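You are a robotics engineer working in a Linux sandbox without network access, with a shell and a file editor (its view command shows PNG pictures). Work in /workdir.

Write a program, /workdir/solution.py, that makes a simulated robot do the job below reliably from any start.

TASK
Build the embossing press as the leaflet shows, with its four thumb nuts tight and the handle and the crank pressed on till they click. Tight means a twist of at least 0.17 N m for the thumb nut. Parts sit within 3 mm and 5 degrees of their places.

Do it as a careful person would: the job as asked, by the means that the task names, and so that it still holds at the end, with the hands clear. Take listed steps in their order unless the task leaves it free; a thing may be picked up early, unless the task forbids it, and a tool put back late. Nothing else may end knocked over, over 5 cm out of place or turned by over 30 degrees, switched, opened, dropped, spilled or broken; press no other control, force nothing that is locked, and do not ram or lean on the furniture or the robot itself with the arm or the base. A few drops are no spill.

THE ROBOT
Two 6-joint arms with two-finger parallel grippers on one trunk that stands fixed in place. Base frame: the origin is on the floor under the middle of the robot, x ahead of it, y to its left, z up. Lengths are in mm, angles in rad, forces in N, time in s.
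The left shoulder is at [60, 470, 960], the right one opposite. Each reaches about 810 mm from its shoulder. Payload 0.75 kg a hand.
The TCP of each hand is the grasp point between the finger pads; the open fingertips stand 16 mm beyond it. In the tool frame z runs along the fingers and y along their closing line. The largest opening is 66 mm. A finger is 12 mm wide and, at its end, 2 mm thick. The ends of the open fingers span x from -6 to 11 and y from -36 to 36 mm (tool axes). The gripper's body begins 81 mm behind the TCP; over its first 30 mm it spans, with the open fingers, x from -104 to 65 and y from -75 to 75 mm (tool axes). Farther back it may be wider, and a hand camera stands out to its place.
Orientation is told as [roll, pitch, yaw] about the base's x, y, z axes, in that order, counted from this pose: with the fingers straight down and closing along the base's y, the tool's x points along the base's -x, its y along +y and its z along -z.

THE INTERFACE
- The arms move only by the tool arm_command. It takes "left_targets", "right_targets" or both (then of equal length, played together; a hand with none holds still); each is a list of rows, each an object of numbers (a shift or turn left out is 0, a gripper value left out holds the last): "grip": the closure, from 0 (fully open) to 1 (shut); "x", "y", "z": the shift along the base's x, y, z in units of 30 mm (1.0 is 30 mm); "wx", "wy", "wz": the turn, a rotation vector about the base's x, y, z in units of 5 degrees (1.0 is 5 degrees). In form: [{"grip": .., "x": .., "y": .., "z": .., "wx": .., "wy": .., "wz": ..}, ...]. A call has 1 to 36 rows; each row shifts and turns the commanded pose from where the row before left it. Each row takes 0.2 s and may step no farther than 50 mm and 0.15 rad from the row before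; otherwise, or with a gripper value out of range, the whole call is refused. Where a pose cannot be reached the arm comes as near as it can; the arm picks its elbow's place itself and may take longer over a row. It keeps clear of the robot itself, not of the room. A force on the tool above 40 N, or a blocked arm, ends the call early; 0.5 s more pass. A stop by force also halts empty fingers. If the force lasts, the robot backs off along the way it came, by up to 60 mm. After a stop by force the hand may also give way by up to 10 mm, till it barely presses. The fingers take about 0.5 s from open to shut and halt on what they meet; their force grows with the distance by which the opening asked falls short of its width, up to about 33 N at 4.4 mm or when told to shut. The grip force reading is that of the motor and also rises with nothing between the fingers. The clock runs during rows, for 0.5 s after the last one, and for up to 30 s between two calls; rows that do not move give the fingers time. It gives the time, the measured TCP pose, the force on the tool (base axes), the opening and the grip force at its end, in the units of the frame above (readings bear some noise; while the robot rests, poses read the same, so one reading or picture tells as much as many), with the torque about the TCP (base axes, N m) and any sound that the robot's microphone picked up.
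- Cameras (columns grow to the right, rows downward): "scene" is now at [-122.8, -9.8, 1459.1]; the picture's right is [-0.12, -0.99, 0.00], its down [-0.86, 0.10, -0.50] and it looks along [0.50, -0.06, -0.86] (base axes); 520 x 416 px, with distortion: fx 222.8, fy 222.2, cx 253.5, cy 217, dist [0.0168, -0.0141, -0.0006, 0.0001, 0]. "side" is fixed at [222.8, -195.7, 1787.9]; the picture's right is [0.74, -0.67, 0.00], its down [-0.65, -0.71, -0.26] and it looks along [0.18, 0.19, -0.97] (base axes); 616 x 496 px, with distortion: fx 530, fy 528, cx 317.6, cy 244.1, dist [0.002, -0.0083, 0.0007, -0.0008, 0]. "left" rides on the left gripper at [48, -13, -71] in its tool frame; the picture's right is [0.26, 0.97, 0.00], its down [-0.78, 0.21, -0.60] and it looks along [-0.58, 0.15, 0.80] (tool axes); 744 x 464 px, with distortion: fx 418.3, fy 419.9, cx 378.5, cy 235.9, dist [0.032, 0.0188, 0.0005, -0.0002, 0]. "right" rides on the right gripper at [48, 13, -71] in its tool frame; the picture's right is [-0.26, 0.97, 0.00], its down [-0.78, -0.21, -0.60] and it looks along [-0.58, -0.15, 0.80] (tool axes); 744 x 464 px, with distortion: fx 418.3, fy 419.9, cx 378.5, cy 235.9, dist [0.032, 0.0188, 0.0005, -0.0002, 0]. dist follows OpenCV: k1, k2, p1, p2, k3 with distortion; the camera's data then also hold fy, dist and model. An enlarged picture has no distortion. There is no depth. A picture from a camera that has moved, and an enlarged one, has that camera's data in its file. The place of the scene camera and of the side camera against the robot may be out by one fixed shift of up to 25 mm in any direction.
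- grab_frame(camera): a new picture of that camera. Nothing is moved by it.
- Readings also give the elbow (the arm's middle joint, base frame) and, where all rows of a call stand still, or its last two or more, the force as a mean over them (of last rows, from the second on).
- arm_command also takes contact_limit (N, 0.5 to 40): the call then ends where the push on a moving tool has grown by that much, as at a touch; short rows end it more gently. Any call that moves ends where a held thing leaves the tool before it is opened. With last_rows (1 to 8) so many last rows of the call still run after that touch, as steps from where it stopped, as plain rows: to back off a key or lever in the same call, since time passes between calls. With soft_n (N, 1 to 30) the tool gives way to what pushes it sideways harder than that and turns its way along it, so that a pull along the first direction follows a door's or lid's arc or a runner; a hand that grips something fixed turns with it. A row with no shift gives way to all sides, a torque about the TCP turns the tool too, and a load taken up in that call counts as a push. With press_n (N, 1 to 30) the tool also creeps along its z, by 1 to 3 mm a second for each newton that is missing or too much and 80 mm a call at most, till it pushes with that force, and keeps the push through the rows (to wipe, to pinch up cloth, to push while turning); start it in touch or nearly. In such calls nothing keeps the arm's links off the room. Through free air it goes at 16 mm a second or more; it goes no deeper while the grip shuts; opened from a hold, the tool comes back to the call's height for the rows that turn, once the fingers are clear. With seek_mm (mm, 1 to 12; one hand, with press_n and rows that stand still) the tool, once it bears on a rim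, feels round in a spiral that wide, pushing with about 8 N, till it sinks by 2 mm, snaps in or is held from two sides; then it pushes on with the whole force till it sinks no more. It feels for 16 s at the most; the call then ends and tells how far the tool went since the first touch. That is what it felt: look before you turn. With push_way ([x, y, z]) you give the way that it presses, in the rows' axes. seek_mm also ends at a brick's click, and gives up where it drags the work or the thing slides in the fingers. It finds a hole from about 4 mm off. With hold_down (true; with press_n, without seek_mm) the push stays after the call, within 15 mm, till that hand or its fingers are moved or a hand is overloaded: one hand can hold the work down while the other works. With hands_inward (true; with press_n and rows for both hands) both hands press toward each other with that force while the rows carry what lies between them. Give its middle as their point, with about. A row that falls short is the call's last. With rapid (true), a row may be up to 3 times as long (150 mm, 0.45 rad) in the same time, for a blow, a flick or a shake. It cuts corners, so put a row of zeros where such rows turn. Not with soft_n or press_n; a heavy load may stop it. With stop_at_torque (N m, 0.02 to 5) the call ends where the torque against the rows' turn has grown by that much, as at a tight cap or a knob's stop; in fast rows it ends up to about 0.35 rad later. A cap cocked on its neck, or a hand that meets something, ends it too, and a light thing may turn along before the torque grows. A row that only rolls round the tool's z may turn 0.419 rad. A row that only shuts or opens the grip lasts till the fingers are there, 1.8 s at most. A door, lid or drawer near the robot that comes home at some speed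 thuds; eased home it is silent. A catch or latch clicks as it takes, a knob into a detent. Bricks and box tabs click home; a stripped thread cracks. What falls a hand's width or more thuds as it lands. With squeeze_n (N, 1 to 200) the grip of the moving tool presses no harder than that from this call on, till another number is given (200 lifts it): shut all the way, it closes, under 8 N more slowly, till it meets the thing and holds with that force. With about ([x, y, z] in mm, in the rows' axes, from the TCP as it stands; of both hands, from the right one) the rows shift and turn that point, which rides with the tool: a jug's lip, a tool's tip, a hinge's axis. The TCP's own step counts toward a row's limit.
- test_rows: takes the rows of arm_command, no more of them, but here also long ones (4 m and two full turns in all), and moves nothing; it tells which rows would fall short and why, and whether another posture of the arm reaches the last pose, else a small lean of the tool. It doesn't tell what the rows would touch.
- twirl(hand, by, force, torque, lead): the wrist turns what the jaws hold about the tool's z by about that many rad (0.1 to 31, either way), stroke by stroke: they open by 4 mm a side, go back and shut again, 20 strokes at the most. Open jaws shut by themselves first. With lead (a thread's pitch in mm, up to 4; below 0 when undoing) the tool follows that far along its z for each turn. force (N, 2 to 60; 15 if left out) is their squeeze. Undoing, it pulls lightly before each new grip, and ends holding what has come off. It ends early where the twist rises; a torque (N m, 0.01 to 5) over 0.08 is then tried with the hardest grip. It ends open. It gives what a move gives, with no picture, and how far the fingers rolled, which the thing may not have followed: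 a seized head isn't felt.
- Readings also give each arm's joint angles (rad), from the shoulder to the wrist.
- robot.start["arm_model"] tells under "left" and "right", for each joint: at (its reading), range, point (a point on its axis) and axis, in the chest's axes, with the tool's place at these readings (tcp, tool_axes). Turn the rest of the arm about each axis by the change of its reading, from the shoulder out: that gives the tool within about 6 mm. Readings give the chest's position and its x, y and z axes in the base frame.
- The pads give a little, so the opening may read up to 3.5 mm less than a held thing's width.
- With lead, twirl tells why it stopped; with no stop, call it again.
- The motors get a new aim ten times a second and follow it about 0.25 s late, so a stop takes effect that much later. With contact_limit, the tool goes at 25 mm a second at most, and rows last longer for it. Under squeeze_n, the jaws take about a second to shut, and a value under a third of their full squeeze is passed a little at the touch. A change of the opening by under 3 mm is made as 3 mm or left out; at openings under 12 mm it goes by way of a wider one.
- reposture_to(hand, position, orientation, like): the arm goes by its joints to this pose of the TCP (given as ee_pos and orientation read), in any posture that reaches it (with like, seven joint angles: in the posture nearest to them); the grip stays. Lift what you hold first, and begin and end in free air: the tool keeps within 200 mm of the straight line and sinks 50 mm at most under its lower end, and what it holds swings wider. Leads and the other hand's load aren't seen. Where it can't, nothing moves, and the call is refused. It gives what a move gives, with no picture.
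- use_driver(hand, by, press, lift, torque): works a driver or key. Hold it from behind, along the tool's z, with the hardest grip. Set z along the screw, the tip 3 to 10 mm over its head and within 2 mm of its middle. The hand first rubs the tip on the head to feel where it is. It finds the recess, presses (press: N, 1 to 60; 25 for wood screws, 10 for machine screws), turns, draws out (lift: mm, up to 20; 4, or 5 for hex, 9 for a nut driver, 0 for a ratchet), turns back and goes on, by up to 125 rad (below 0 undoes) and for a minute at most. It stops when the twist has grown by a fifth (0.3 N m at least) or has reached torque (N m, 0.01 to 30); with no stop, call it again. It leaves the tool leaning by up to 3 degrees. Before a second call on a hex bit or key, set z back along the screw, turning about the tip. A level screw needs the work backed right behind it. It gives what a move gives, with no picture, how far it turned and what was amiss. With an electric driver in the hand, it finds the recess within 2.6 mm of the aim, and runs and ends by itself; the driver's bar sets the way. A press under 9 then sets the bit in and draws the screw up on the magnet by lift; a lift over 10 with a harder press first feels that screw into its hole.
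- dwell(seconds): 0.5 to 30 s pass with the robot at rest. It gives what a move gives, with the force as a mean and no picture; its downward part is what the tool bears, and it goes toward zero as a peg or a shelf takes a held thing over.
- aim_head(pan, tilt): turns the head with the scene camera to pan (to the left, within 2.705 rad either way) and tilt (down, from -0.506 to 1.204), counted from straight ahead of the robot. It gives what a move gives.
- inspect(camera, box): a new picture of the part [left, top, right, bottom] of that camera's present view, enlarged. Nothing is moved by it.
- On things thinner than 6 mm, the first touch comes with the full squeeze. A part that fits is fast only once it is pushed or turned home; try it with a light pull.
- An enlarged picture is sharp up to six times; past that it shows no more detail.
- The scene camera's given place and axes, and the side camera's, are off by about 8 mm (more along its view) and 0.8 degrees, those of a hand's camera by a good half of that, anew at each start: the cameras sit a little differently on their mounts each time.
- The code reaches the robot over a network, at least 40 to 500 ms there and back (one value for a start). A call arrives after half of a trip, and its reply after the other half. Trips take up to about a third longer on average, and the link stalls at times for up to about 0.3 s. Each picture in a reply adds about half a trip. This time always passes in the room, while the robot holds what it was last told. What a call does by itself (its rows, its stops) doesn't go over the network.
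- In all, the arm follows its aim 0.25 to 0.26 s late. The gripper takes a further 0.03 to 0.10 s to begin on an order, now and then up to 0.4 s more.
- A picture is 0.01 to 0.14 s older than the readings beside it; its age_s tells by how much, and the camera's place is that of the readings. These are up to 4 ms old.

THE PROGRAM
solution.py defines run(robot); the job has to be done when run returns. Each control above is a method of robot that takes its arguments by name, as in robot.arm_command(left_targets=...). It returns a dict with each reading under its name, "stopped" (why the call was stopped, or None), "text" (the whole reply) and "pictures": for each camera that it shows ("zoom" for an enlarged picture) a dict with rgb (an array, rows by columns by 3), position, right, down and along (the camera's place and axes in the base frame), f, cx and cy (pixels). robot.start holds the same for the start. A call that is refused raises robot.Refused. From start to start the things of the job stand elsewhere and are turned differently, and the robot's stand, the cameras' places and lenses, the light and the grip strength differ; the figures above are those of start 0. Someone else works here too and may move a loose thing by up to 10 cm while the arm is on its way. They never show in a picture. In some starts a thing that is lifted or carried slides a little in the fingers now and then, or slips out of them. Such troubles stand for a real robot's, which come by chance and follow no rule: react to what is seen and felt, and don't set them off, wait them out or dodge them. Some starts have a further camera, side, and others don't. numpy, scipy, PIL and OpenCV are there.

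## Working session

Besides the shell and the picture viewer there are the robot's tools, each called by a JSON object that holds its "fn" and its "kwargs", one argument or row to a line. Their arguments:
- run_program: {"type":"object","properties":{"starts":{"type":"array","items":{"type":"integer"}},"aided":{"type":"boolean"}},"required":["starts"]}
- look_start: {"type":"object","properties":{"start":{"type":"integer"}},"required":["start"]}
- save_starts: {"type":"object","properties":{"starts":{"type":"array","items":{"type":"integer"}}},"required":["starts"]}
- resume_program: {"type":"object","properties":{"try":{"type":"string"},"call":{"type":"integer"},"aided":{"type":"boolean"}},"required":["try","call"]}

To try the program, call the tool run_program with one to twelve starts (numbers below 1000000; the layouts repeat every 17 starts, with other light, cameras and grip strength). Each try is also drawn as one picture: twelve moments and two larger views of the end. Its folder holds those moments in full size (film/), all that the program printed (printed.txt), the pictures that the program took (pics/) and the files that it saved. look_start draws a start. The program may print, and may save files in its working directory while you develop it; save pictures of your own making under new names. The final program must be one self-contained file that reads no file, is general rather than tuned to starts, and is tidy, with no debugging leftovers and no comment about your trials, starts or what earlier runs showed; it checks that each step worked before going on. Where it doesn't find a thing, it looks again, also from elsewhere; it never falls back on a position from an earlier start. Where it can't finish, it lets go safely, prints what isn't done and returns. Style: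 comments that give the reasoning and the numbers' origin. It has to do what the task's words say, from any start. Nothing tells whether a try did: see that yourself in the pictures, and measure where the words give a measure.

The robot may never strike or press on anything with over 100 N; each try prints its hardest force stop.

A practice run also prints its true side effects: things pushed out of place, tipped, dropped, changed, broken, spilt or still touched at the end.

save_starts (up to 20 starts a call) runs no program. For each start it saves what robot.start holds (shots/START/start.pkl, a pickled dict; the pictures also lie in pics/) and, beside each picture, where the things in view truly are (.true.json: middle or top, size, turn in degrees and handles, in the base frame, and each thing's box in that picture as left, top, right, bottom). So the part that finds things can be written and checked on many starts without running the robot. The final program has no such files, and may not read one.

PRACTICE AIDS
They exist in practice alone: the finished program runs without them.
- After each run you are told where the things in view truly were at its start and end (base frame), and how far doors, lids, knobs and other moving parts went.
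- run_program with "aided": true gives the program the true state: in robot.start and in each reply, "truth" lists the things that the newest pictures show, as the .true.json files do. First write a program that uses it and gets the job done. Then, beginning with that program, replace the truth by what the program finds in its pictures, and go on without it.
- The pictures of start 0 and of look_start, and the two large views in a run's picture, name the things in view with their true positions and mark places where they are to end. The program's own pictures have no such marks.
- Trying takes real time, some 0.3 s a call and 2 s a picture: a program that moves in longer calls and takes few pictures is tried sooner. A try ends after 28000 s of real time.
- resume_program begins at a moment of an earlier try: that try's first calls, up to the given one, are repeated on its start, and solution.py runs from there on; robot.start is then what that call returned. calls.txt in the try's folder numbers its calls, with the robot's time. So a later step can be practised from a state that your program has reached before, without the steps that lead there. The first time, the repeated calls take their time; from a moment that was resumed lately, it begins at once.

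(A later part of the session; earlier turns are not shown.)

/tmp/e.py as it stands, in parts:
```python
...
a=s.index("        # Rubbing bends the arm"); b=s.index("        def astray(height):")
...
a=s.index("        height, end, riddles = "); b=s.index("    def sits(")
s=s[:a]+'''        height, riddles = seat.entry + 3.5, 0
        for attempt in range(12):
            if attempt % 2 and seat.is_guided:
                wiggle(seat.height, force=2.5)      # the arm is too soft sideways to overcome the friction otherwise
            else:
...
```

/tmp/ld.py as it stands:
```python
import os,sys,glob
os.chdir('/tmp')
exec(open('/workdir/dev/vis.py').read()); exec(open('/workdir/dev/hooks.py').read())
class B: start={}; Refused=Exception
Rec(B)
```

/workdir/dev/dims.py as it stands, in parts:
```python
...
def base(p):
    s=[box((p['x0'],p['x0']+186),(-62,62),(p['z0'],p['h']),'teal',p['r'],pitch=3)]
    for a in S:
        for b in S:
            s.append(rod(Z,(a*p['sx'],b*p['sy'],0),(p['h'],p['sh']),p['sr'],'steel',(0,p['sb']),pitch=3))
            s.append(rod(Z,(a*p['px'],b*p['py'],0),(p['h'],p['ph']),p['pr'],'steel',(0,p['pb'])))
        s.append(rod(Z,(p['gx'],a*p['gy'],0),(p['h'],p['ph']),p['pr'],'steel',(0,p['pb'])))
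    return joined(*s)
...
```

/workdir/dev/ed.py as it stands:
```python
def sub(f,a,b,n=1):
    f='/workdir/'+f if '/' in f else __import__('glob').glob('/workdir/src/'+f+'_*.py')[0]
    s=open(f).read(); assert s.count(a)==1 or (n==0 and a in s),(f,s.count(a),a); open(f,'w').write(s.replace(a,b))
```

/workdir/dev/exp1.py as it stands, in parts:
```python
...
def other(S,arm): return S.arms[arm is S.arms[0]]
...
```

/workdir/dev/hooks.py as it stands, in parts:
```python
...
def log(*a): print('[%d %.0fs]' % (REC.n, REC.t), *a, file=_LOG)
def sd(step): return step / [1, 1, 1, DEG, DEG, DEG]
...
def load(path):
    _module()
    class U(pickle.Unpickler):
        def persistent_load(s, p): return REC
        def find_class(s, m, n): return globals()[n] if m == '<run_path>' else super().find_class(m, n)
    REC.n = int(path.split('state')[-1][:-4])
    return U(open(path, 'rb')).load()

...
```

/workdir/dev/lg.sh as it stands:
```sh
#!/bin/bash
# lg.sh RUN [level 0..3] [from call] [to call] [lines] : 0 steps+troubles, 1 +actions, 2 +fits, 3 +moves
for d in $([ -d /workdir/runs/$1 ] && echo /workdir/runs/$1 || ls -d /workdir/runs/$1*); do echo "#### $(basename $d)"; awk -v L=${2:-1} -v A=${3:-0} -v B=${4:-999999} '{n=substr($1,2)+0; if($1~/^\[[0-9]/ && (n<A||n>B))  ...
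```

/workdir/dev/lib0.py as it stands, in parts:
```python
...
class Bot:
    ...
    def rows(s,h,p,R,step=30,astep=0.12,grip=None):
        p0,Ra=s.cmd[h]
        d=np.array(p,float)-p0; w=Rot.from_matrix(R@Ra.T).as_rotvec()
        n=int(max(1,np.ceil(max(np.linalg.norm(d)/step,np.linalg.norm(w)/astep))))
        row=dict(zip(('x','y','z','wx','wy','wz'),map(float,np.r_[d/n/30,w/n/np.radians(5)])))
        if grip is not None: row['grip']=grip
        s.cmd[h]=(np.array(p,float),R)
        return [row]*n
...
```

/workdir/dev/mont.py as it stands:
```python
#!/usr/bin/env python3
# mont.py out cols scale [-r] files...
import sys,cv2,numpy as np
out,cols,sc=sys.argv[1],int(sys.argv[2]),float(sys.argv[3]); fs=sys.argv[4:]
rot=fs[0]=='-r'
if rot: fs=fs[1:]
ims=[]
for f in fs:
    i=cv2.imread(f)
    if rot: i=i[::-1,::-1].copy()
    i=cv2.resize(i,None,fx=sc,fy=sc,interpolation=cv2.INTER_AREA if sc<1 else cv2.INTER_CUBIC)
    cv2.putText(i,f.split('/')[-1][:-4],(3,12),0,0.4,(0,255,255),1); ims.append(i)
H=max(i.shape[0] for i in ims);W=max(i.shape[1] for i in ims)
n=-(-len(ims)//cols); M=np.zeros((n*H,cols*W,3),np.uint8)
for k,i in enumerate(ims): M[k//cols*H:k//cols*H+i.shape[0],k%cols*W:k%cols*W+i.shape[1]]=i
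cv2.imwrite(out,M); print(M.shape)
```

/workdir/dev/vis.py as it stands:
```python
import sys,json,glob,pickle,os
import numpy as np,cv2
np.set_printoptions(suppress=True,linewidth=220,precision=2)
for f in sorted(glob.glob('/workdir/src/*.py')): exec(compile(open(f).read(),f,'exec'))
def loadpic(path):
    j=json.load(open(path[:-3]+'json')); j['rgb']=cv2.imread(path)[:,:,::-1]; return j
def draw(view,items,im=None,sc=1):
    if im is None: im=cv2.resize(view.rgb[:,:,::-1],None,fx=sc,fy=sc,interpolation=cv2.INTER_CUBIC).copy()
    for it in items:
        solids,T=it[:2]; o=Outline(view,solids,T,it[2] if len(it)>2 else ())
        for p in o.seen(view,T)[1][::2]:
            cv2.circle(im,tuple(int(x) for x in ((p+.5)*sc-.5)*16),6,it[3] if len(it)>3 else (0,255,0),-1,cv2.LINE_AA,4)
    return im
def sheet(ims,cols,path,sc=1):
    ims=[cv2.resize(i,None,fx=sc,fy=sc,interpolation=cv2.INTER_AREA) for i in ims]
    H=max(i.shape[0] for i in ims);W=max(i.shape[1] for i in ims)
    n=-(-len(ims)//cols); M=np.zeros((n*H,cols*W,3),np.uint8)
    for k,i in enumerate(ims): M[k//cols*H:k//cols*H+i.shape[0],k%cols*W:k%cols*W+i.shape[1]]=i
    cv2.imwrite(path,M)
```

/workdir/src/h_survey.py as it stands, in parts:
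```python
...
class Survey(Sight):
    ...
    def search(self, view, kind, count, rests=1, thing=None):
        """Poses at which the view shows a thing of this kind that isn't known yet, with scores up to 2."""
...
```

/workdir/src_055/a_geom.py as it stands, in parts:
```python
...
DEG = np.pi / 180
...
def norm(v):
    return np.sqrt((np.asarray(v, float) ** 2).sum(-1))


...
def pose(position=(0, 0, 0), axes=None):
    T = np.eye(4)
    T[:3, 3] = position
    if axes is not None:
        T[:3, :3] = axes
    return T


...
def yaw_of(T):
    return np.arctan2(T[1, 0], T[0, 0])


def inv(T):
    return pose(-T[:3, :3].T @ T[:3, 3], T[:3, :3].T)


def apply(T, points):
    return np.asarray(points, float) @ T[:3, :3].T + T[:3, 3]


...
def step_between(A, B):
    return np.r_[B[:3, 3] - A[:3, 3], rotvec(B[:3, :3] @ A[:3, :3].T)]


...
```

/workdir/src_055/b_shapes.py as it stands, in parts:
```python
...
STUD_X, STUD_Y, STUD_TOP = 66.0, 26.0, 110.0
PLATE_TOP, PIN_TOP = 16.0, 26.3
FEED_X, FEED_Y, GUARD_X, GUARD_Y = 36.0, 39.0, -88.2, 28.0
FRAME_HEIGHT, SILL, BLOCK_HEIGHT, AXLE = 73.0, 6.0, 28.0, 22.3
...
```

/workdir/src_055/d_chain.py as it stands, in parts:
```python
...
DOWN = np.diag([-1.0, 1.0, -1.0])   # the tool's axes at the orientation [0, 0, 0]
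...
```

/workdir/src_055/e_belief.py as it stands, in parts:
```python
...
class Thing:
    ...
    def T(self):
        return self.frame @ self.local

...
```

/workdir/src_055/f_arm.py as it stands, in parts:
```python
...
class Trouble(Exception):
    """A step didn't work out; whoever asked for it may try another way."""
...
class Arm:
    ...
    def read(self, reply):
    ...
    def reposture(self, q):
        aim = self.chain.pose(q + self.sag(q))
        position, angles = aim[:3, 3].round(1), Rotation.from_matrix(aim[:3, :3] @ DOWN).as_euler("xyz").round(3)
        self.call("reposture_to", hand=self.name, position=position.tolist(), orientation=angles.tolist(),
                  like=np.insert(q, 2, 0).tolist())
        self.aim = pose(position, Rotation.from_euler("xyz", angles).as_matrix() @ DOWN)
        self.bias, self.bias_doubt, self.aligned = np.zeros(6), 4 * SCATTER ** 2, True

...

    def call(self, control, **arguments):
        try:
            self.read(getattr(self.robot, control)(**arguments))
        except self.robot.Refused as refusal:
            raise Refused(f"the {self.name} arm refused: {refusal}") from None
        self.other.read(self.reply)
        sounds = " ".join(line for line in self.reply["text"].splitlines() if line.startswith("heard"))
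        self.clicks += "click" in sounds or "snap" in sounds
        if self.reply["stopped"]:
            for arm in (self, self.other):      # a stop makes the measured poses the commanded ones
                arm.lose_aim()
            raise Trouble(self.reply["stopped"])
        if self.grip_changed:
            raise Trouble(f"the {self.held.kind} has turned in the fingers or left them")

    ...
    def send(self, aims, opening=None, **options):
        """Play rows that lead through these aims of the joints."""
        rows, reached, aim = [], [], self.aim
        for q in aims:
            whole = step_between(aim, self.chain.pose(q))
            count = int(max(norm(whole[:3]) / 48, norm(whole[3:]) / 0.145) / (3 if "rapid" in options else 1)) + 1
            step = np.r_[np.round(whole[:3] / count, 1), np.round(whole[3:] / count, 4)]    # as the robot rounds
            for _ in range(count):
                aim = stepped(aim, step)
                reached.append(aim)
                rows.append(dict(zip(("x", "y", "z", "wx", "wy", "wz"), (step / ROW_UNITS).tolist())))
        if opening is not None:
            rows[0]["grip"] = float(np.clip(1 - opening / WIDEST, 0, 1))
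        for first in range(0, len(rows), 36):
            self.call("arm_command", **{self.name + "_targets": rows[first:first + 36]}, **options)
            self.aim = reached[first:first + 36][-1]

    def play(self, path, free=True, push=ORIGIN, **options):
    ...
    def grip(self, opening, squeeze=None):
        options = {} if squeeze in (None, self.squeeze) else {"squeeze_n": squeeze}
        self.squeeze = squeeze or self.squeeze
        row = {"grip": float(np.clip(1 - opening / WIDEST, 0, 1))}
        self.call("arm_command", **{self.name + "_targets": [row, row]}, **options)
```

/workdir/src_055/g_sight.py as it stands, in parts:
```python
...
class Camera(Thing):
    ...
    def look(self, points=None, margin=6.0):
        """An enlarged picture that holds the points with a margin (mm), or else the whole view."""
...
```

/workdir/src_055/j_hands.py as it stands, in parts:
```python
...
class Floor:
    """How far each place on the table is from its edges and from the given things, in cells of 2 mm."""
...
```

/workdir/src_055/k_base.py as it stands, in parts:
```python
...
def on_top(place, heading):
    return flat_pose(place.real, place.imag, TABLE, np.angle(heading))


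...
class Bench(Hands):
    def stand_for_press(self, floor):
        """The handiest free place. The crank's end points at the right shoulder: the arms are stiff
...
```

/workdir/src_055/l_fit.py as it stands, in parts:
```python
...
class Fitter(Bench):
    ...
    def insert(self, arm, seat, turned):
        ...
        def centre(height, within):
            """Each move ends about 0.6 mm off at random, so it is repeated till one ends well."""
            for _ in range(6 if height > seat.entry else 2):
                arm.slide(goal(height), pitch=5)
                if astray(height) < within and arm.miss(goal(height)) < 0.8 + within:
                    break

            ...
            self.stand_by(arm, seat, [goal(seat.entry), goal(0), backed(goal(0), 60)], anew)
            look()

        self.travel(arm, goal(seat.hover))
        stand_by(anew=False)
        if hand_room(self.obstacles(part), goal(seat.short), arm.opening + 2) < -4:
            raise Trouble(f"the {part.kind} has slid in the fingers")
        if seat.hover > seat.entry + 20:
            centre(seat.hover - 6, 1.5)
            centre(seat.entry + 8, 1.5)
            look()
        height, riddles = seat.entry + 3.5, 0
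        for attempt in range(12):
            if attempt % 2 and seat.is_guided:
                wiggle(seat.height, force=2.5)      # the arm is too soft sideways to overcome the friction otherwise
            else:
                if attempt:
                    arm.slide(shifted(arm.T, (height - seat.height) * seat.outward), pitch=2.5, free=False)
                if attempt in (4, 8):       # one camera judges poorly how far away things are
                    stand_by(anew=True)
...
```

```bash
cd /workdir && grep -n "STEP 13" runs/055_start37/log.txt; dev/lg.sh 055_start37 1 400 640 200 | sed -n '/STEP 13/,/STEP 14/p' | cut -c1-170 | head -70; grep "force\|stopped" runs/055_start37/log.txt | cut -c1-250 | head
```

```text
1304:[504 887s] == STEP 13 mount guard cpu 71
[504 887s] == STEP 13 mount guard cpu 71
[504 887s] take guard7 left lean 0 sw 0 at [552 222.5 778] room 19.0
[512 914s] shut want 41.0 F[-3 2 1] w40.8 miss [0.6 -0.7 0.1 -0.1 0.1 -0.2]
[514 917s] insert left lean 0
[515 920s] LACK 11 right
[519 930s] study True rel [0.9 -4.6 103.5] h 103.5 tilt 0.9 yaw -0.2 F[2 -4 -2] w40.8
[522 938s] !! the guard has turned in the fingers or left them @ mount>insert>centre>slide>play>send>call
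[524 941s] insert left lean 0
[530 946s] fit r guard q 0.35 n 226 d [-0.3 -0.1 -0.2 0.3 -0.2 -0.1]
[530 946s] fit l guard q 0.37 n 340 d [0.1 0.2 0.1 -0.5 0.3 0.1]
[530 946s] fit l guard q 0.37 n 340 d [0.1 0.2 0.1 -0.5 0.3 0.1]
[530 946s] fit r guard q 0.35 n 226 d [-0.3 -0.1 -0.2 0.3 -0.2 -0.1]
[530 946s] study True rel [6.3 -9.1 120.4] h 120.4 tilt 9.0 yaw -0.8 F[-0 2 -2] w43.0 SLID [2.4 10.1 -5.2 -9.4 2 0.5]
[534 955s] study True rel [0.5 -1.2 18] h 18.0 tilt 0.4 yaw 0.7 F[0 -0 2] w43.0 SLID [2.2 10.2 -5 -9.7 1.8 -0]
[537 958s] study True rel [-0.2 -0.2 14.7] h 14.7 tilt 0.2 yaw -0.2 F[1 -2 1] w43.0 SLID [2.1 10.2 -5.1 -9.7 1.7 -0.1]
[541 962s] study True rel [0 -0.3 0.2] h 0.2 tilt 0.1 yaw 0.5 F[-1 0 9] w42.9 SLID [2.1 10.2 -5.1 -9.8 1.6 -0.2]
[541 962s] let_go left F[-1 0 9] w42.9
[548 972s] study True rel [-0.1 -0.6 -0.1] h -0.1 tilt 0.2 yaw -0.1 F[-1 -0 -3] w65.9
[548 972s] == STEP 14 mount feed plate cpu 77
[523 940s]    ! arm_command stopped in row 1 (left hand): the force on the tool passed its limit at 50 N (the readings are from after the stop); the commanded pose is now the measured one stopped in row 1 (left hand): the force on the tool passed its
```

```bash
cd /workdir && dev/lg.sh 055_start37 3 514 526 60 | cut -c1-150; ls runs/055_start37/o | awk '$0>="0514" && $0<="0526"'; python dev/mont.py v/a.png 2 0.9 runs/055_start37/o/0519*guard* runs/055_start37/o/0514*
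```

```text
#### 055_start37
[514 917s] fit l guard q 0.80 n 338 d [0.4 -0.1 -0.3 0.2 0.2 -0.3]
[514 917s] insert left lean 0
[515 920s] mv l 9 free [-3.8 -0.7 -5.4 0.8 0.7 -0.2] F[3 -4 -2] w40.8 tw -0.00
[515 920s] LACK 11 right
[517 930s] mv r 35 free [2.3 -2.9 1.8 -0.6 -0.5 -0.2] F[-5 -3 0] w66.0 tw 0.01
[519 930s] fit r base q 0.74 n 115 d [-0.1 -0.8 -0.1 -0.1 0.1 -0.2]
[519 930s] fit l base q 0.92 n 69 d [-0.7 -0.3 -0.3 -0 0.1 -0.1]
[519 930s] fit r frame q 0.89 n 155 d [-0.3 0.1 0.1 0 0 -0.1]
[519 930s] fit l frame q 0.93 n 32 d [0 -0.2 0 0 -0 0.1]
[519 930s] fit r guard q 0.82 n 224 d [0.2 0.1 0.3 -0.2 0 -0.2]
[519 930s] fit l guard q 0.75 n 338 d [-0.1 -0.1 -0.1 0.1 -0.1 0.1]
[519 930s] fit l guard q 0.76 n 338 d [-0 0 -0 -0 -0 0]
[519 930s] fit r guard q 0.81 n 223 d [0.2 0.1 0.3 -0.1 0.1 -0.1]
[519 930s] fit r guard q 0.86 n 223 d [0.3 -0 0.3 -0.2 -0 -0.5]
[519 930s] fit l guard q 0.75 n 338 d [-0.3 0.1 -0.3 0.1 -0 0.3]
[519 930s] fit l guard q 0.75 n 338 d [-0 0 -0 -0 -0 0.1]
[519 930s] fit r guard q 0.81 n 223 d [0.2 0.1 0.3 -0.1 0 -0.1]
[519 930s] fit r guard q 0.87 n 222 d [1 -1.1 0.3 -0.2 -0 -0.9]
[519 930s] fit l guard q 0.74 n 338 d [-1 1.1 -0.3 0.1 -0.1 0.6]
[519 930s] fit l guard q 0.75 n 338 d [-0 -0 -0 -0 -0 0.1]
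[519 930s] fit r guard q 0.82 n 223 d [0.2 0.1 0.3 -0.1 0 -0.1]
[519 930s] study True rel [0.9 -4.6 103.5] h 103.5 tilt 0.9 yaw -0.2 F[2 -4 -2] w40.8
[520 933s] mv l 1 free [3 1.1 1 -0.2 -0.1 0.3] F[6 -8 1] w40.8 tw 0.01
[521 934s] mv l 1 free [0.6 0.3 0.8 -0.2 -0.1 0] F[1 -2 -1] w40.8 tw -0.02
[522 938s] !! the guard has turned in the fingers or left them @ mount>insert>centre>slide>play>send>call
[524 941s] mv r 1 [0.7 0.6 1.3 0.2 -0.3 0.1] F[0 0 -3] w66.0 tw 0.01
[524 941s] insert left lean 0
[525 942s] mv l 5 free [-0.9 -3.4 7 -0.6 -0.6 -0.4] F[0 -1 -3] w43.1 tw 0.00
0514l_guard7.jpg
0519l_guard7.jpg
0519r_base0.jpg
0519r_guard7.jpg
(832, 1340, 3)
```

View /workdir/v/a.png

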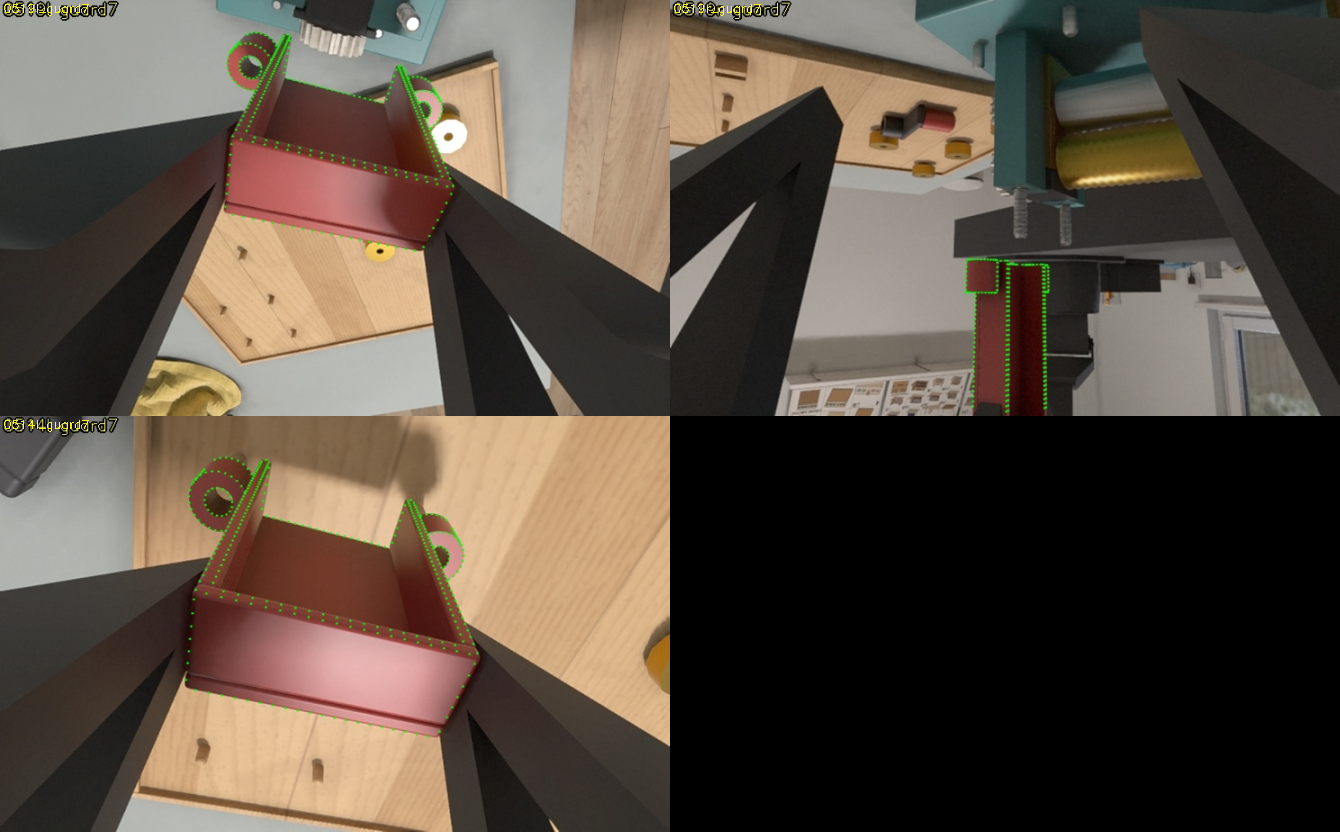

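```bash
cd /workdir && cat > /tmp/g1.py <<'E'
exec(open('/tmp/ld.py').read())
R='/workdir/runs/055_start37'; J=load(R+'/state522.pkl'); a=J.arms[0]; g=a.held
print('guard in base',apply(inv(J.base.T),g.T[:3,3]),'GUARD_X',GUARD_X,PLATE_TOP,PIN_TOP,FRAME_HEIGHT,STUD_X, sd(step_between(J.base.T,g.T)))
print(a.force,a.opening, J.base.T[:3,:3].T@a.force)
f=open(R+'/replies.pkl','rb')
while 1:
    n,name,k,o=pickle.load(f)
    if 519<=n<=524 and 'left_ee_pos' in o: a.read(o); print(n,apply(inv(J.base.T),g.T[:3,3]),o['left_orientation'],o['left_ft_force'],o['left_gripper_width'])
    if n>524: break
E
python /tmp/g1.py; sed -n 1,80p src/b_shapes.py
```

```text
guard in base [-86.2  19.4  76.8] GUARD_X -88.2 16.0 26.3 73.0 66.0 [61.2 63.9 76.7 -4.  -3.4  0.2]
[-0.7  3.3 31.8] 45.4 [-2.5 -2.3 31.8]
520 [-90.    1.5 119. ] [0.007, -0.002, 1.002] [6.2, -7.5, 0.8] 40.8
521 [-88.3  -0.2 118.9] [0.007, -0.003, 0.997] [1.4, -1.6, -0.6] 40.8
522 [-86.2  19.4  76.8] [-0.075, 0.023, 0.998] [-0.7, 3.3, 31.8] 45.4
523 [-85.7  39.2  67.7] [-0.148, 0.047, 1.0] [0.6, 2.1, 7.2] 53.5
524 [-86.  39.  69.] [-0.148, 0.047, 1.0] [-0.2, 0.6, 8.6] 52.1


# ----------------------------------------------------------------------------------------------
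# The kit. Sizes (mm) were measured on the parts in enlarged pictures. Every part's own axes are
# those it has in the press: x along the rollers toward the crank, z up, the origin under its
# middle (rollers and crank: on the axis).
# ----------------------------------------------------------------------------------------------

SIDES = (-1, 1)
PAIRS = list(itertools.product(SIDES, SIDES))
ORIGIN = np.zeros(3)
STUD_X, STUD_Y, STUD_TOP = 66.0, 26.0, 110.0
PLATE_TOP, PIN_TOP = 16.0, 26.3
FEED_X, FEED_Y, GUARD_X, GUARD_Y = 36.0, 39.0, -88.2, 28.0
FRAME_HEIGHT, SILL, BLOCK_HEIGHT, AXLE = 73.0, 6.0, 28.0, 22.3
TRAY_FLOOR = 6.0


def guide_lips(height, colour):
    return [box((a * 8.7, a * 11.6), (b * 12.5, b * 17), (0, height), colour, pitch=1.5) for a, b in PAIRS]


def roller(colour, radius, end):
    return [rod(X, ORIGIN, (-54, 54), radius, colour), rod(X, ORIGIN, (-80, -54), 5, "steel"),
            rod(X, ORIGIN, (54, end), 5, "steel"), rod(X, ORIGIN, (-88, -80), 15, "white")]


def tray(*holders):
    return joined(box((-155, 155), (-130, 130), (0, TRAY_FLOOR), "wood", pitch=5),
                  *[box((a * 151, a * 155), (-130, 130), (TRAY_FLOOR, 10), "wood", pitch=4) for a in SIDES],
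                  *[box((-151, 151), (b * 126, b * 130), (TRAY_FLOOR, 10), "wood", pitch=4) for b in SIDES], *holders)


SHAPES = {
    "base": joined(
        box((-102, 84), (-62, 62), (2, PLATE_TOP), "teal", 2.0, pitch=3), box((-80, 60), (-40, 40), (0, 2), "teal", pitch=80),
        *[rod(Z, (a * STUD_X, b * STUD_Y, 0), (PLATE_TOP, STUD_TOP), 2.5, "steel", (0, 0.8), pitch=3)
          for a, b in PAIRS],
        *[rod(Z, (a * FEED_X, b * FEED_Y, 0), (PLATE_TOP, PIN_TOP), 2.3, "steel", (0, 0.8)) for a, b in PAIRS],
        *[rod(Z, (GUARD_X, b * GUARD_Y, 0), (PLATE_TOP, PIN_TOP), 2.3, "steel", (0, 0.8)) for b in SIDES]),
    "frame": joined(
        *[box((-8, 8), (b * 13.2, b * 36), (0, FRAME_HEIGHT), "teal", 0.05, [(0, b * STUD_Y, 3.3)]) for b in SIDES],
        box((-8, 8), (-13.2, 13.2), (0, SILL), "teal", 0.05)),
    "block": joined(
        box((-11.6, 11.6), (-5.6, 5.6), (0, 17.3), "bronze", pitch=1.5),
        *[box((-11.6, 11.6), (b * 5.6, b * 12.5), (0, BLOCK_HEIGHT), "bronze", pitch=1.5) for b in SIDES],
        *guide_lips(BLOCK_HEIGHT, "bronze")),
    "pad": joined(box((-11.6, 11.6), (-12.5, 12.5), (0, 10), "black", pitch=1.5), *guide_lips(10, "black")),
    "steel roller": joined(*roller("steel", 13.5, 83), rod(X, ORIGIN, (83, 99), 4, "steel", (0, 1))),
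    "brass roller": joined(*roller("brass", 13.2, 80)),
    "guard": joined(
        box((-8.5, -5.5), (-20.5, 20.5), (0, 76), "red", 0.6),
        box((-5.5, 8.5), (-20.5, 20.5), (74, 76), "red", 0.6),
        *[box((-5.5, 8.5), (b * 18.5, b * 20.5), (0, 74), "red", 0.6) for b in SIDES],
        *[rod(Z, (-0.5, b * GUARD_Y, 0), (0, 14), 7, "red", bore=3.3) for b in SIDES]),
    "feed plate": joined(
        box((-50, 50), (-22, 22), (31, 41), "white", 1.0),
        *[rod(Z, (a * FEED_X, 0, 0), (0, 31), 7, "white", bore=3.3) for a in SIDES]),
    "bridge": joined(
        box((-52, 52), (-22, 22), (0, 8), "teal", holes=[(a * 30, 0, 3.4) for a in SIDES]),
        *[box((a * 52, a * 78), (-36, 36), (0, 8), "teal", holes=[(a * STUD_X, b * STUD_Y, 3.5) for b in SIDES])
          for a in SIDES]),
    "nut": joined(rod(Z, ORIGIN, (4, 14), 12.2, "yellow", bore=3.3, pitch=1.5), rod(Z, ORIGIN, (0, 4), 6, "yellow")),
    "handle": joined(
        box((-38.2, 38.2), (-7, 7), (21.3, 31), "black", 2.5),
        *[box((a * 22.2, a * 37.8), (-7, 7), (0, 23.3), "black", 1.2) for a in SIDES],
        *[rod(Z, (a * 30, 0, 0), (-6.5, 0), 2.8, "black", (0.3, 0)) for a in SIDES]),
    "crank": joined(
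        rod(X, ORIGIN, (0, 14.2), 8, "black", bore=4.3),
        box((14.2, 20.2), (-7.8, 7.8), (-41, 8), "black", 2),
        rod(X, (0, 0, -33), (20.2, 44.2), 7.8, "red", (0, 2.3))),
    "tray": tray(),
    "small parts' tray": tray(*[box((x - 6, x + 6), (b * 3.5 - 93, b * 8.5 - 93), (TRAY_FLOOR, 13), "wood")
                                for x in (68, 128) for b in SIDES]),
    "leaflet": placed([box((0, 3), (-210, 210), (0, 310), "white", pitch=8)], turn(Y * 32 * DEG)),
    "table": [box((0, 700), (-400, 400), (-25, 0), "steel", pitch=8)],     # its origin is on the near edge
}
KIT = {"frame": 2, "guard": 1, "bridge": 1, "feed plate": 2, "brass roller": 1, "steel roller": 1, "crank": 1,
       "block": 4, "nut": 4, "handle": 1, "pad": 2}       # tall and plain ones first, as they hide the others
```

```bash
cd /workdir && cat > /tmp/e3.py <<'E'
exec(open('/workdir/dev/ed.py').read())
sub('f','''        self.call("reposture_to", hand=self.name, position=position.tolist(), orientation=angles.tolist(),
                  like=np.insert(q, 2, 0).tolist())
        self.aim = pose(position, Rotation.from_euler("xyz", angles).as_matrix() @ DOWN)
''','''        self.call("reposture_to", pose(position, Rotation.from_euler("xyz", angles).as_matrix() @ DOWN),
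                  hand=self.name, position=position.tolist(), orientation=angles.tolist(), like=np.insert(q, 2, 0).tolist())
''')
sub('f','''    def call(self, control, **arguments):
''','''    def call(self, control, aim, **arguments):
        """Work one of the robot's controls, which leaves the commanded pose at the aim."""
''')
sub('f','''        self.other.read(self.reply)
''','''        self.aim = aim
        self.other.read(self.reply)
''')
sub('f','''            self.call("arm_command", **{self.name + "_targets": rows[first:first + 36]}, **options)
            self.aim = reached[first:first + 36][-1]
''','''            piece = slice(first, first + 36)
            self.call("arm_command", reached[piece][-1], **{self.name + "_targets": rows[piece]}, **options)
''')
sub('f','self.call("arm_command", **{self.name + "_targets": [row, row]}','self.call("arm_command", self.aim, **{self.name + "_targets": [row, row]}')
sub('l','''            centre(seat.hover - 6, 1.5)
            centre(seat.entry + 8, 1.5)
            look()
''','''            for height in np.linspace(seat.hover - 6, seat.entry + 8, 2 + int(seat.hover - seat.entry - 14) // 20):
                centre(height, 1.5)
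                if seat.height > height + 7:
                    raise Trouble(f"the {part.kind} snags on its way down")
            look()
''')
E
python /tmp/e3.py; grep -n "\.call(" src/*.py | cut -c1-140; dev/lg.sh 055_start50 1 452 480 14 | cut -c1-150;  dev/lg.sh 055_start50 1 650 690 14 | cut -c1-150; dev/lg.sh 055_start49 1 1500 1700 70 | grep -v "fit" | cut -c1-150
```

```text
src/f_arm.py:101:        self.call("reposture_to", pose(position, Rotation.from_euler("xyz", angles).as_matrix() @ DOWN),
src/f_arm.py:155:            self.call("arm_command", reached[piece][-1], **{self.name + "_targets": rows[piece]}, **options)
src/f_arm.py:230:        self.call("arm_command", self.aim, **{self.name + "_targets": [row, row]}, **options)
#### 055_start50
[460 754s] shut want 23.2 F[2 -4 1] w22.8 miss [0.7 0.8 -0.3 0.1 -0.2 0.2]
[462 757s] insert left lean 30
[462 757s] !! the left arm doesn't reach @ mount>insert>travel
[466 762s] put_down left [295 -60 740]
[471 780s] let_go left F[0 0 4] w22.8
[477 788s] take block16 right lean 0 sw 0 at [295.5 -60.6 754.1] room 5.2
#### 055_start50
[659 1086s] shut want 41.0 F[4 -3 -1] w41.8 miss [-0.8 0.6 -1.1 0.2 0.4 -0.1]
[661 1088s] insert left lean 22
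[663 1092s] OFF left q [44.8 59.4 16.5 25.2 91.2 104.4] d [-0.2 -1.7 5.2 0 -2.2 -0.9] F[0 -1 -0] w41.6
[666 1096s] fit l frame q 0.52 n 95 d [0.4 -0.3 -0.1 -0 0 -0]
[666 1096s] fit l frame q 0.52 n 95 d [0.5 -0.5 -0.1 -0 0 -0.1]
[666 1096s] fit l frame q 0.50 n 95 d [-0.4 -0.3 -0.1 -0 -0 -0]
[666 1096s] study True rel [-2.3 -2.9 116] h 116.0 tilt 0.8 yaw 0.8 F[2 -0 1] w41.6
[666 1096s] !! the left arm doesn't reach @ mount>insert>centre>slide
[670 1103s] put_down left [309.9 -0.2 740]
[674 1111s] let_go left F[-3 3 3] w41.0
[680 1119s] take guard7 right lean 8 sw 0 at [309.9 -2.1 777.8] room 19.0
[687 1136s] shut want 41.0 F[2 3 8] w41.3 miss [0.7 -0.1 -1 0.1 -0.1 -0.1]
[689 1138s] insert right lean 7
#### 055_start49
[1514 2529s] let_go right F[1 -1 -1] w35.2
[1521 2537s] study True rel [0.1 -0.1 -6] h -6.0 tilt 0.6 yaw 0.1 F[-1 -0 -1] w66.0
[1521 2537s] == STEP 25 snap_on crank cpu 158
[1521 2537s] take crank13 left lean 52 sw 0 at [389.4 190.3 754] room 1.4
[1528 2553s] shut want 15.6 F[-0 2 2] w14.5 miss [0 -0.3 0.3 0.2 0 -0.3]
[1530 2555s] put_down left [302.6 67 743.3]
[1535 2568s] let_go left F[-7 10 15] w14.5
[1541 2576s] take crank13 right lean 22 sw 0 at [324.6 73.3 757.1] room 2.6
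[1551 2596s] shut want 16.0 F[1 4 0] w15.2 miss [-0.5 0.3 -0.4 0 0.2 -0.1]
[1553 2598s] insert right lean 46
[1559 2620s] study True rel [27.2 3.5 3.5] h 27.2 tilt 11.7 yaw -0.2 F[-0 -0 10] w15.1 SLID [-1.5 0.4 0.8 0.7 -12.7 2.5]
[1559 2620s] !! the crank has slid in the fingers @ snap_on>mount>insert
[1563 2627s] put_down right [531 -113.5 743.3]
[1570 2642s] let_go right F[-1 0 2] w15.1
[1576 2649s] take crank13 right lean 45 sw 0 at [536.2 -89.2 757.1] room 6.6
[1582 2660s] shut want 16.0 F[-4 -1 1] w15.4 miss [-0.3 0.2 0.4 0.1 0 0.3]
[1584 2662s] insert right lean 24
[1589 2677s] study True rel [33 -0.7 5.5] h 33.0 tilt 5.2 yaw 1.0 F[-3 -3 17] w15.2 SLID [-0.3 -0.2 0.8 2 -6.2 0.6]
[1593 2681s] study True rel [19.8 -0.8 -4.9] h 19.8 tilt 21.1 yaw -0.2 F[2 2 4] w15.1 SLID [-2.8 0.2 3 2.1 -26.9 2.2]
[1593 2681s] !! the right arm doesn't reach @ snap_on>mount>insert>centre>slide
[1597 2693s] put_down right [523.1 -110.6 743.3]
[1603 2710s] let_go right F[1 1 2] w15.1
[1609 2717s] take crank13 right lean 44 sw 0 at [536.3 -89.6 757] room 3.4
[1616 2729s] shut want 16.0 F[-3 -2 3] w15.1 miss [0.4 1.3 0.5 0 -0.3 0.3]
[1618 2731s] insert right lean 23
[1623 2745s] study True rel [36.5 0.5 -2.4] h 36.5 tilt 0.3 yaw -0.0 F[1 1 2] w15.1
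[1626 2748s] study True rel [16.1 -0.3 0.3] h 16.1 tilt 0.5 yaw 0.5 F[-2 -3 2] w15.1
[1630 2754s] study True rel [2.6 0.2 -0.6] h 2.6 tilt 0.6 yaw 0.2 F[-8 -11 8] w15.1
[1630 2754s] let_go right F[-8 -11 8] w15.1
[1637 2763s] study True rel [5.4 0.5 -0.1] h 5.4 tilt 3.5 yaw -0.2 F[2 3 -3] w65.8
[1637 2763s] press bridge left lean 10
[1649 2786s] press crank right lean 54
[1659 2805s] ! heard: snap
[1665 2816s] == STEP 26 snap_on handle cpu 176
[1665 2816s] take handle22 left lean 22 sw 0 at [590.8 100.4 747] room 2.4
[1668 2827s] !! the left arm doesn't reach @ snap_on>mount>fetch>take>close_on>slide
[1670 2830s] refind base0 [408.5 -42.4 794.9]
[1675 2840s] found [407.7 -43.1 794.8] up [0 -0 1]
[1675 2840s] take handle22 left lean 18 sw 0 at [589.7 98.5 750.2] room 3.6
[1684 2856s] !! the fingers missed the handle @ snap_on>mount>fetch>take>close_on
[1685 2857s] let_go left F[5 -1 8] w0.0
[1691 2866s] refind base0 [407.7 -43.1 794.8]
[1694 2871s] found [407.8 -43.1 794.8] up [0 -0 1]
[1694 2871s] refind handle22 [589.6 98.5 750]
[1696 2874s] found [603.5 82.8 747] up [-0 1 -0]
[1696 2874s] take handle22 left lean 30 sw 0 at [603.5 82.8 747] room 2.0
```

```bash
cd /workdir && cat src/k_base.py
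```

```text
# ----------------------------------------------------------------------------------------------
# Setting the base where both arms reach all of it. It is too heavy to lift, so it is drawn along
# by a stud and follows like a trailer. Places on the table are complex numbers here.
# ----------------------------------------------------------------------------------------------

STUDS = [complex(a * STUD_X, b * STUD_Y) for a, b in PAIRS]
FOOT = np.array([complex(x, y) for x in np.linspace(-102, 84, 11) for y in np.linspace(-62, 62, 8)
                 if x in (-102, 84) or abs(y) == 62])
HANDIEST = 345 + 10j        # midway between the arms, and as near to them as the robot's deck allows the hands


def trail(stud, angle, run):
    """Where the base goes (places and headings, in its own axes) on an arc of that turn and length.
    Friction acts at about 60 mm from the plate's middle, so the point that can't go sideways lies
    60 ** 2 / r behind the middle when the stud is r ahead of it."""
    middle, shares = FOOT.mean(), np.linspace(0, 1, 7)
    ahead = (stud - middle) / abs(stud - middle)
    axle = middle - ahead * 60 ** 2 / abs(stud - middle)
    headings = np.exp(1j * angle * shares)
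    chords = run * shares * np.sinc(angle * shares / (2 * np.pi)) * np.sqrt(headings)
    return axle + ahead * chords - axle * headings, headings


def hemmed(places, headings, spare=0):
    """By how much the hand that presses the crank on, 280 mm from the base's middle, would come too near the deck."""
    return np.maximum(200 + spare - (places + 280 * headings).real, 0)


def on_top(place, heading):
    return flat_pose(place.real, place.imag, TABLE, np.angle(heading))


DRAGS = list(itertools.product(STUDS, np.arange(-80, 81, 10) * DEG, range(-120, 121, 20)))
TRAILS = np.array([trail(*drag) for drag in DRAGS])


def stud_grasps(stud):
    grasps = [Grasp((stud.real, stud.imag, z), 6, yaw, lean, cost=z / 15)
              for z in (36, 56) for yaw in range(0, 360, 20) for lean in range(-45, 46, 15)]
    hand, base = fingers(20) + PALM, cloud(SHAPES["base"], 2)
    return [grasp for grasp in grasps if gap(hand, grasp.T, base) > 4]


class Bench(Hands):
    def stand_for_press(self, floor):
        """The handiest free place. The crank's end points at the right shoulder: the arms are stiff
        only along their reach, and so each can also lean as its parts let it."""
        places = (np.arange(330, 620, 5)[:, None] + 1j * np.arange(-200, 100, 5)).ravel()
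        headings = complex(*self.arms[1].chain.shoulder[:2]) - places
        headings /= np.abs(headings)
        feet = places[:, None] + headings[:, None] * FOOT
        lack = np.maximum(18 - floor.room(feet.real, feet.imag).min(1), 0) + hemmed(places, headings, spare=10)
        best = np.argmin(np.abs(places - HANDIEST) + 10 * lack)
        return places[best], headings[best]

    def hold_for(self, index, grasps):
        """The best arm and grasp for a drag, with their cost."""
        poses = np.array([self.base.T @ shifted(on_top(*state), -Z * TABLE) for state in TRAILS[index].T[::2]])
        grips = np.array([grasp.T for grasp in grasps])
        stud = apply(grips[0], PAD)
        pull = unit(apply(inv(poses[0]) @ poses[1], stud) - stud)       # best across the fingers, or the stud rolls out
        costs = self.holding_costs(poses, grips, [grasp.cost for grasp in grasps]) + 6 * (1 - np.abs(grips[:, :3, 1] @ pull))
        side, best = np.unravel_index(costs.argmin(), costs.shape)
        return costs.min(), self.arms[side], grasps[best], poses

    def next_drag(self, floor, goal, facing, toll):
        """The first of up to four drags that bring the base to the goal, by a beam search; None if it is there."""
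        def left(places, headings):
            askew = np.abs(np.angle(headings / facing))
            return np.abs(places - goal) / 10 + askew / (6 * DEG) + hemmed(places, headings) / 2

        def room(places, headings):
            feet = places[..., None] + headings[..., None] * FOOT
            return floor.room(feet.real, feet.imag).min(-1)

        places, headings = np.array([[complex(*self.base.T[:2, 3])], [np.exp(1j * yaw_of(self.base.T))]])
        best = (left(places, headings)[0] + 0.3 * max(10 - room(places, headings)[0], 0), None)
        studs = np.array([drag[0] for drag in DRAGS])
        efforts = toll + np.abs(np.diff(TRAILS[:, 0] + TRAILS[:, 1] * studs[:, None])).sum(1) / 150
        grasps, obstacles = {stud: stud_grasps(stud) for stud in STUDS}, self.obstacles(self.base)
        spent, firsts, holds = np.zeros(1), None, {}
        for _ in range(4):
            ends = places[:, None] + headings[:, None] * TRAILS[:, 0, -1], headings[:, None] * TRAILS[:, 1, -1]
            source, drag = np.divmod(np.argsort(spent[:, None] + efforts + left(*ends), axis=None)[:6000], len(DRAGS))
            places, headings = (places[source, None] + headings[source, None] * TRAILS[drag, 0],
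                                headings[source, None] * TRAILS[drag, 1])
            # The base strays from its arc by up to 15 mm, so less room than that costs ever more.
            spent = spent[source] + efforts[drag] + (np.maximum(16 - room(places, headings)[:, 1:], 0) ** 2).mean(1) / 8
            places, headings = places[:, -1], headings[:, -1]
            keep = np.argsort(spent + left(places, headings))[:150]
            if firsts is None:
                for k in keep:
                    cost, arm, grasp, poses = self.hold_for(drag[k], grasps[studs[drag[k]]])
                    holds[drag[k]] = (arm, grasp, TRAILS[drag[k]])
                    spent[k] += 0.3 * cost - 1 if min(hand_room(obstacles, T @ grasp.T, 20) for T in poses) > 8 else np.inf
            firsts = (drag if firsts is None else firsts[source])[keep]
            places, headings, spent = places[keep], headings[keep], spent[keep]
            totals = spent + left(places, headings)
            if totals.min() < best[0]:
                best = (totals.min(), holds[firsts[totals.argmin()]])
        return best[1]

    def drag(self, arm, grasp, states):
        self.close_on(arm, self.base, grasp)
        tools = [self.base.T @ shifted(on_top(*state), -Z * TABLE) @ grasp.T for state in states.T]
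        try:
            for start, goal in zip(tools, tools[1:]):       # the bare base slides at about 5 N
                path = arm.line(arm.postures(start, arm.q)[0], goal, pitch=7, room=-0.1)
                if path:
                    arm.play(path, free=False, push=5 * unit(goal[:3, 3] - start[:3, 3]))
        finally:
            T = arm.T @ inv(grasp.T)
            self.belief.put(self.base, flat_pose(*T[:2, 3], TABLE, yaw_of(T)), spread(6, 0.05, 0.05, 5))
        self.let_go(arm)
        self.look_down(arm, apply(self.base.T, Z * 30), 290)
        self.check_base(arm, NUDGED, spread(15, 0.01, 0.01, 12))

    def clear_bench(self):
        """Move the parts that lie on the table where the base has to pass or to stand."""
        place = self.stand_for_press(Floor(self, self.trays))[0]
        way = [Thing("base", on_top(at, np.exp(1j * yaw))) for yaw in np.arange(0, 360, 30) * DEG
               for at in np.linspace(complex(*self.base.T[:2, 3]), place, 3)]
        swept = [s for thing in way for s in thing.body[:1]]
        for part in sorted(self.parts, key=lambda part: part.holder is None):
            if part.kind in KIT and (part.holder or (self.ground(part.corners)[0] < TABLE + TRAY_FLOOR
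                                                     and gap(swept, np.eye(4), cloud(part.body)) < 10)):
                self.find_lost(part.kind)
                spots = self.spots(part, *way) or (part.holder and self.homes[part])
                if spots:       # else the base has to go round it
                    arm, halt = self.fetch([part], spots)
                    self.put_down(arm, halt.T)

    def set_base(self):
        """Each drag has to gain more than the one before, so that the base isn't shunted for ever."""
        self.find_lost("base")
        for toll in np.arange(2, 12, 0.6):
            floor = Floor(self, [part for part in self.parts if part not in (self.base, self.table)])
            hold = self.next_drag(floor, *self.stand_for_press(floor), toll)
            if hold is None:
                break
            self.drag(*hold)
```

```bash
cd /workdir && python dev/mont.py v/a.png 2 0.8 runs/055_start49/o/1559*crank* runs/055_start49/o/1589*crank*;  dev/lg.sh 055_start49 1 30 140 30 | grep "drag\|base \|STEP" | cut -c1-140
```

```text
(740, 1190, 3)
[36 81s] == STEP 1 clear_bench None cpu 16
[36 81s] == STEP 2 set_base None cpu 16
[36 81s] drag [12.3+62.3j 0.2 -1.j]
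[61 124s] base [354.4 42.9] 10
[61 124s] drag [69.5-104.j 0.8 -0.6j]
[84 165s] base [434 -60.9] -20
[84 165s] drag [-5.5+16.2j 0.9 -0.3j]
[106 199s] base [434.2 -34] -38
[106 199s] drag [-66.9-23.j 0.2 -1.j]
[128 238s] base [333.1 10.5] -102
[128 238s] drag [60 +20.5j 0.9 +0.3j]
```

View /workdir/v/a.png

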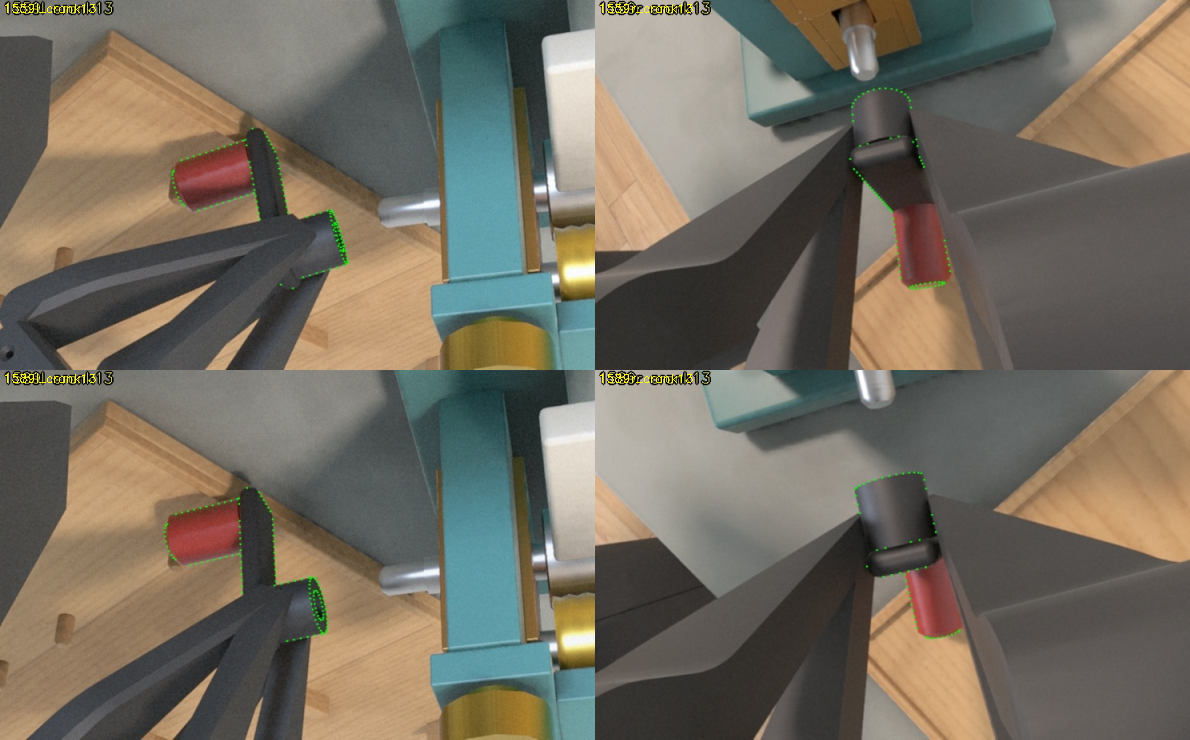

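```bash
cd /workdir && cat > /tmp/c1.py <<'E'
exec(open('/tmp/ld.py').read())
import re
for R in sorted(glob.glob('/workdir/runs/0[45]*_start*')):
    if R.split('/')[-1][:3]<'048' or not os.path.exists(R+'/log.txt'): continue
    m=re.search(r'\[(\d+) \S+ == STEP 3 ',open(R+'/log.txt').read())
    if not m: continue
    try: J=load(R+'/state%s.pkl'%m[1])
    except Exception as e: continue
    f=Floor(J,J.trays); P,H=J.stand_for_press(f)
    def room(T):
        p=apply(T,np.array([(x,0,0) for x in range(100,165,4)])); l=apply(inv(J.trays[1].T),p)[:,:2]
        b=(np.abs(l)-(155,130)); return (np.where(b.max(1)>0,norm(np.maximum(b,0)),b.max(1))).min()-8
    s=int(R.split('start')[1])
    print(R.split('/')[-1],'L%d'%(s%17),'at',J.base.T[:2,3].round(),'%.0f'%(yaw_of(J.base.T)/DEG),'room %.0f'%room(J.base.T),'| goal',P,'%.0f'%(np.angle(H)/DEG),'room %.0f'%room(on_top(P,H)))
E
python /tmp/c1.py
```

```text
048_start24 L7 at [402.  -7.] -125 room 53 | goal (415-25j) -129 room 41
048_start25 L8 at [373. -18.] -137 room 89 | goal (375-20j) -125 room 53
048_start26 L9 at [380. -88.] -137 room 61 | goal (390-75j) -130 room 50
048_start27 L10 at [351.  -4.] -115 room 49 | goal (365-10j) -124 room 55
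048_start29 L12 at [376. -21.] -125 room 39 | goal (370-20j) -125 room 41
048_start34 L0 at [419. -17.] -130 room 64 | goal (425-15j) -129 room 57
048_start35 L1 at [468. -68.] -142 room 81 | goal (470-55j) -135 room 68
048_start36 L2 at [365. -57.] -130 room 88 | goal (390-65j) -129 room 67
048_start38 L4 at [371. -72.] -131 room 50 | goal (390-65j) -129 room 46
048_start45 L11 at [ 537. -102.] 164 room 127 | goal (475-25j) -133 room 69
048_start47 L13 at [361. -69.] -125 room 52 | goal (390-75j) -130 room 44
048_start48 L14 at [375. -24.] -123 room 29 | goal (370-20j) -125 room 38
053_start1014 L11 at [458.  -1.] -136 room 107 | goal (480-20j) -133 room 70
053_start43 L9 at [364. -65.] -122 room 47 | goal (390-75j) -130 room 48
053_start46 L12 at [362.  -5.] -118 room 50 | goal (370-20j) -125 room 45
053_start53 L2 at [395. -60.] -131 room 75 | goal (390-65j) -129 room 68
053_start64 L13 at [420. -62.] -126 room 45 | goal (390-70j) -130 room 45
053_start65 L14 at [363. -50.] -123 room 10 | goal (370-20j) -125 room 40
055_start1021 L1 at [495. -38.] -139 room 89 | goal (470-60j) -135 room 72
055_start1026 L6 at [403.   3.] -135 room 99 | goal (415-10j) -128 room 64
055_start37 L3 at [346. -16.] -121 room 41 | goal (370-20j) -125 room 31
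055_start49 L15 at [404. -51.] -122 room -29 | goal (370-20j) -125 room 9
055_start50 L16 at [ 389. -103.] -124 room 36 | goal (410-120j) -135 room 39
055_start62 L11 at [461.   2.] -138 room 111 | goal (480-15j) -133 room 71
```

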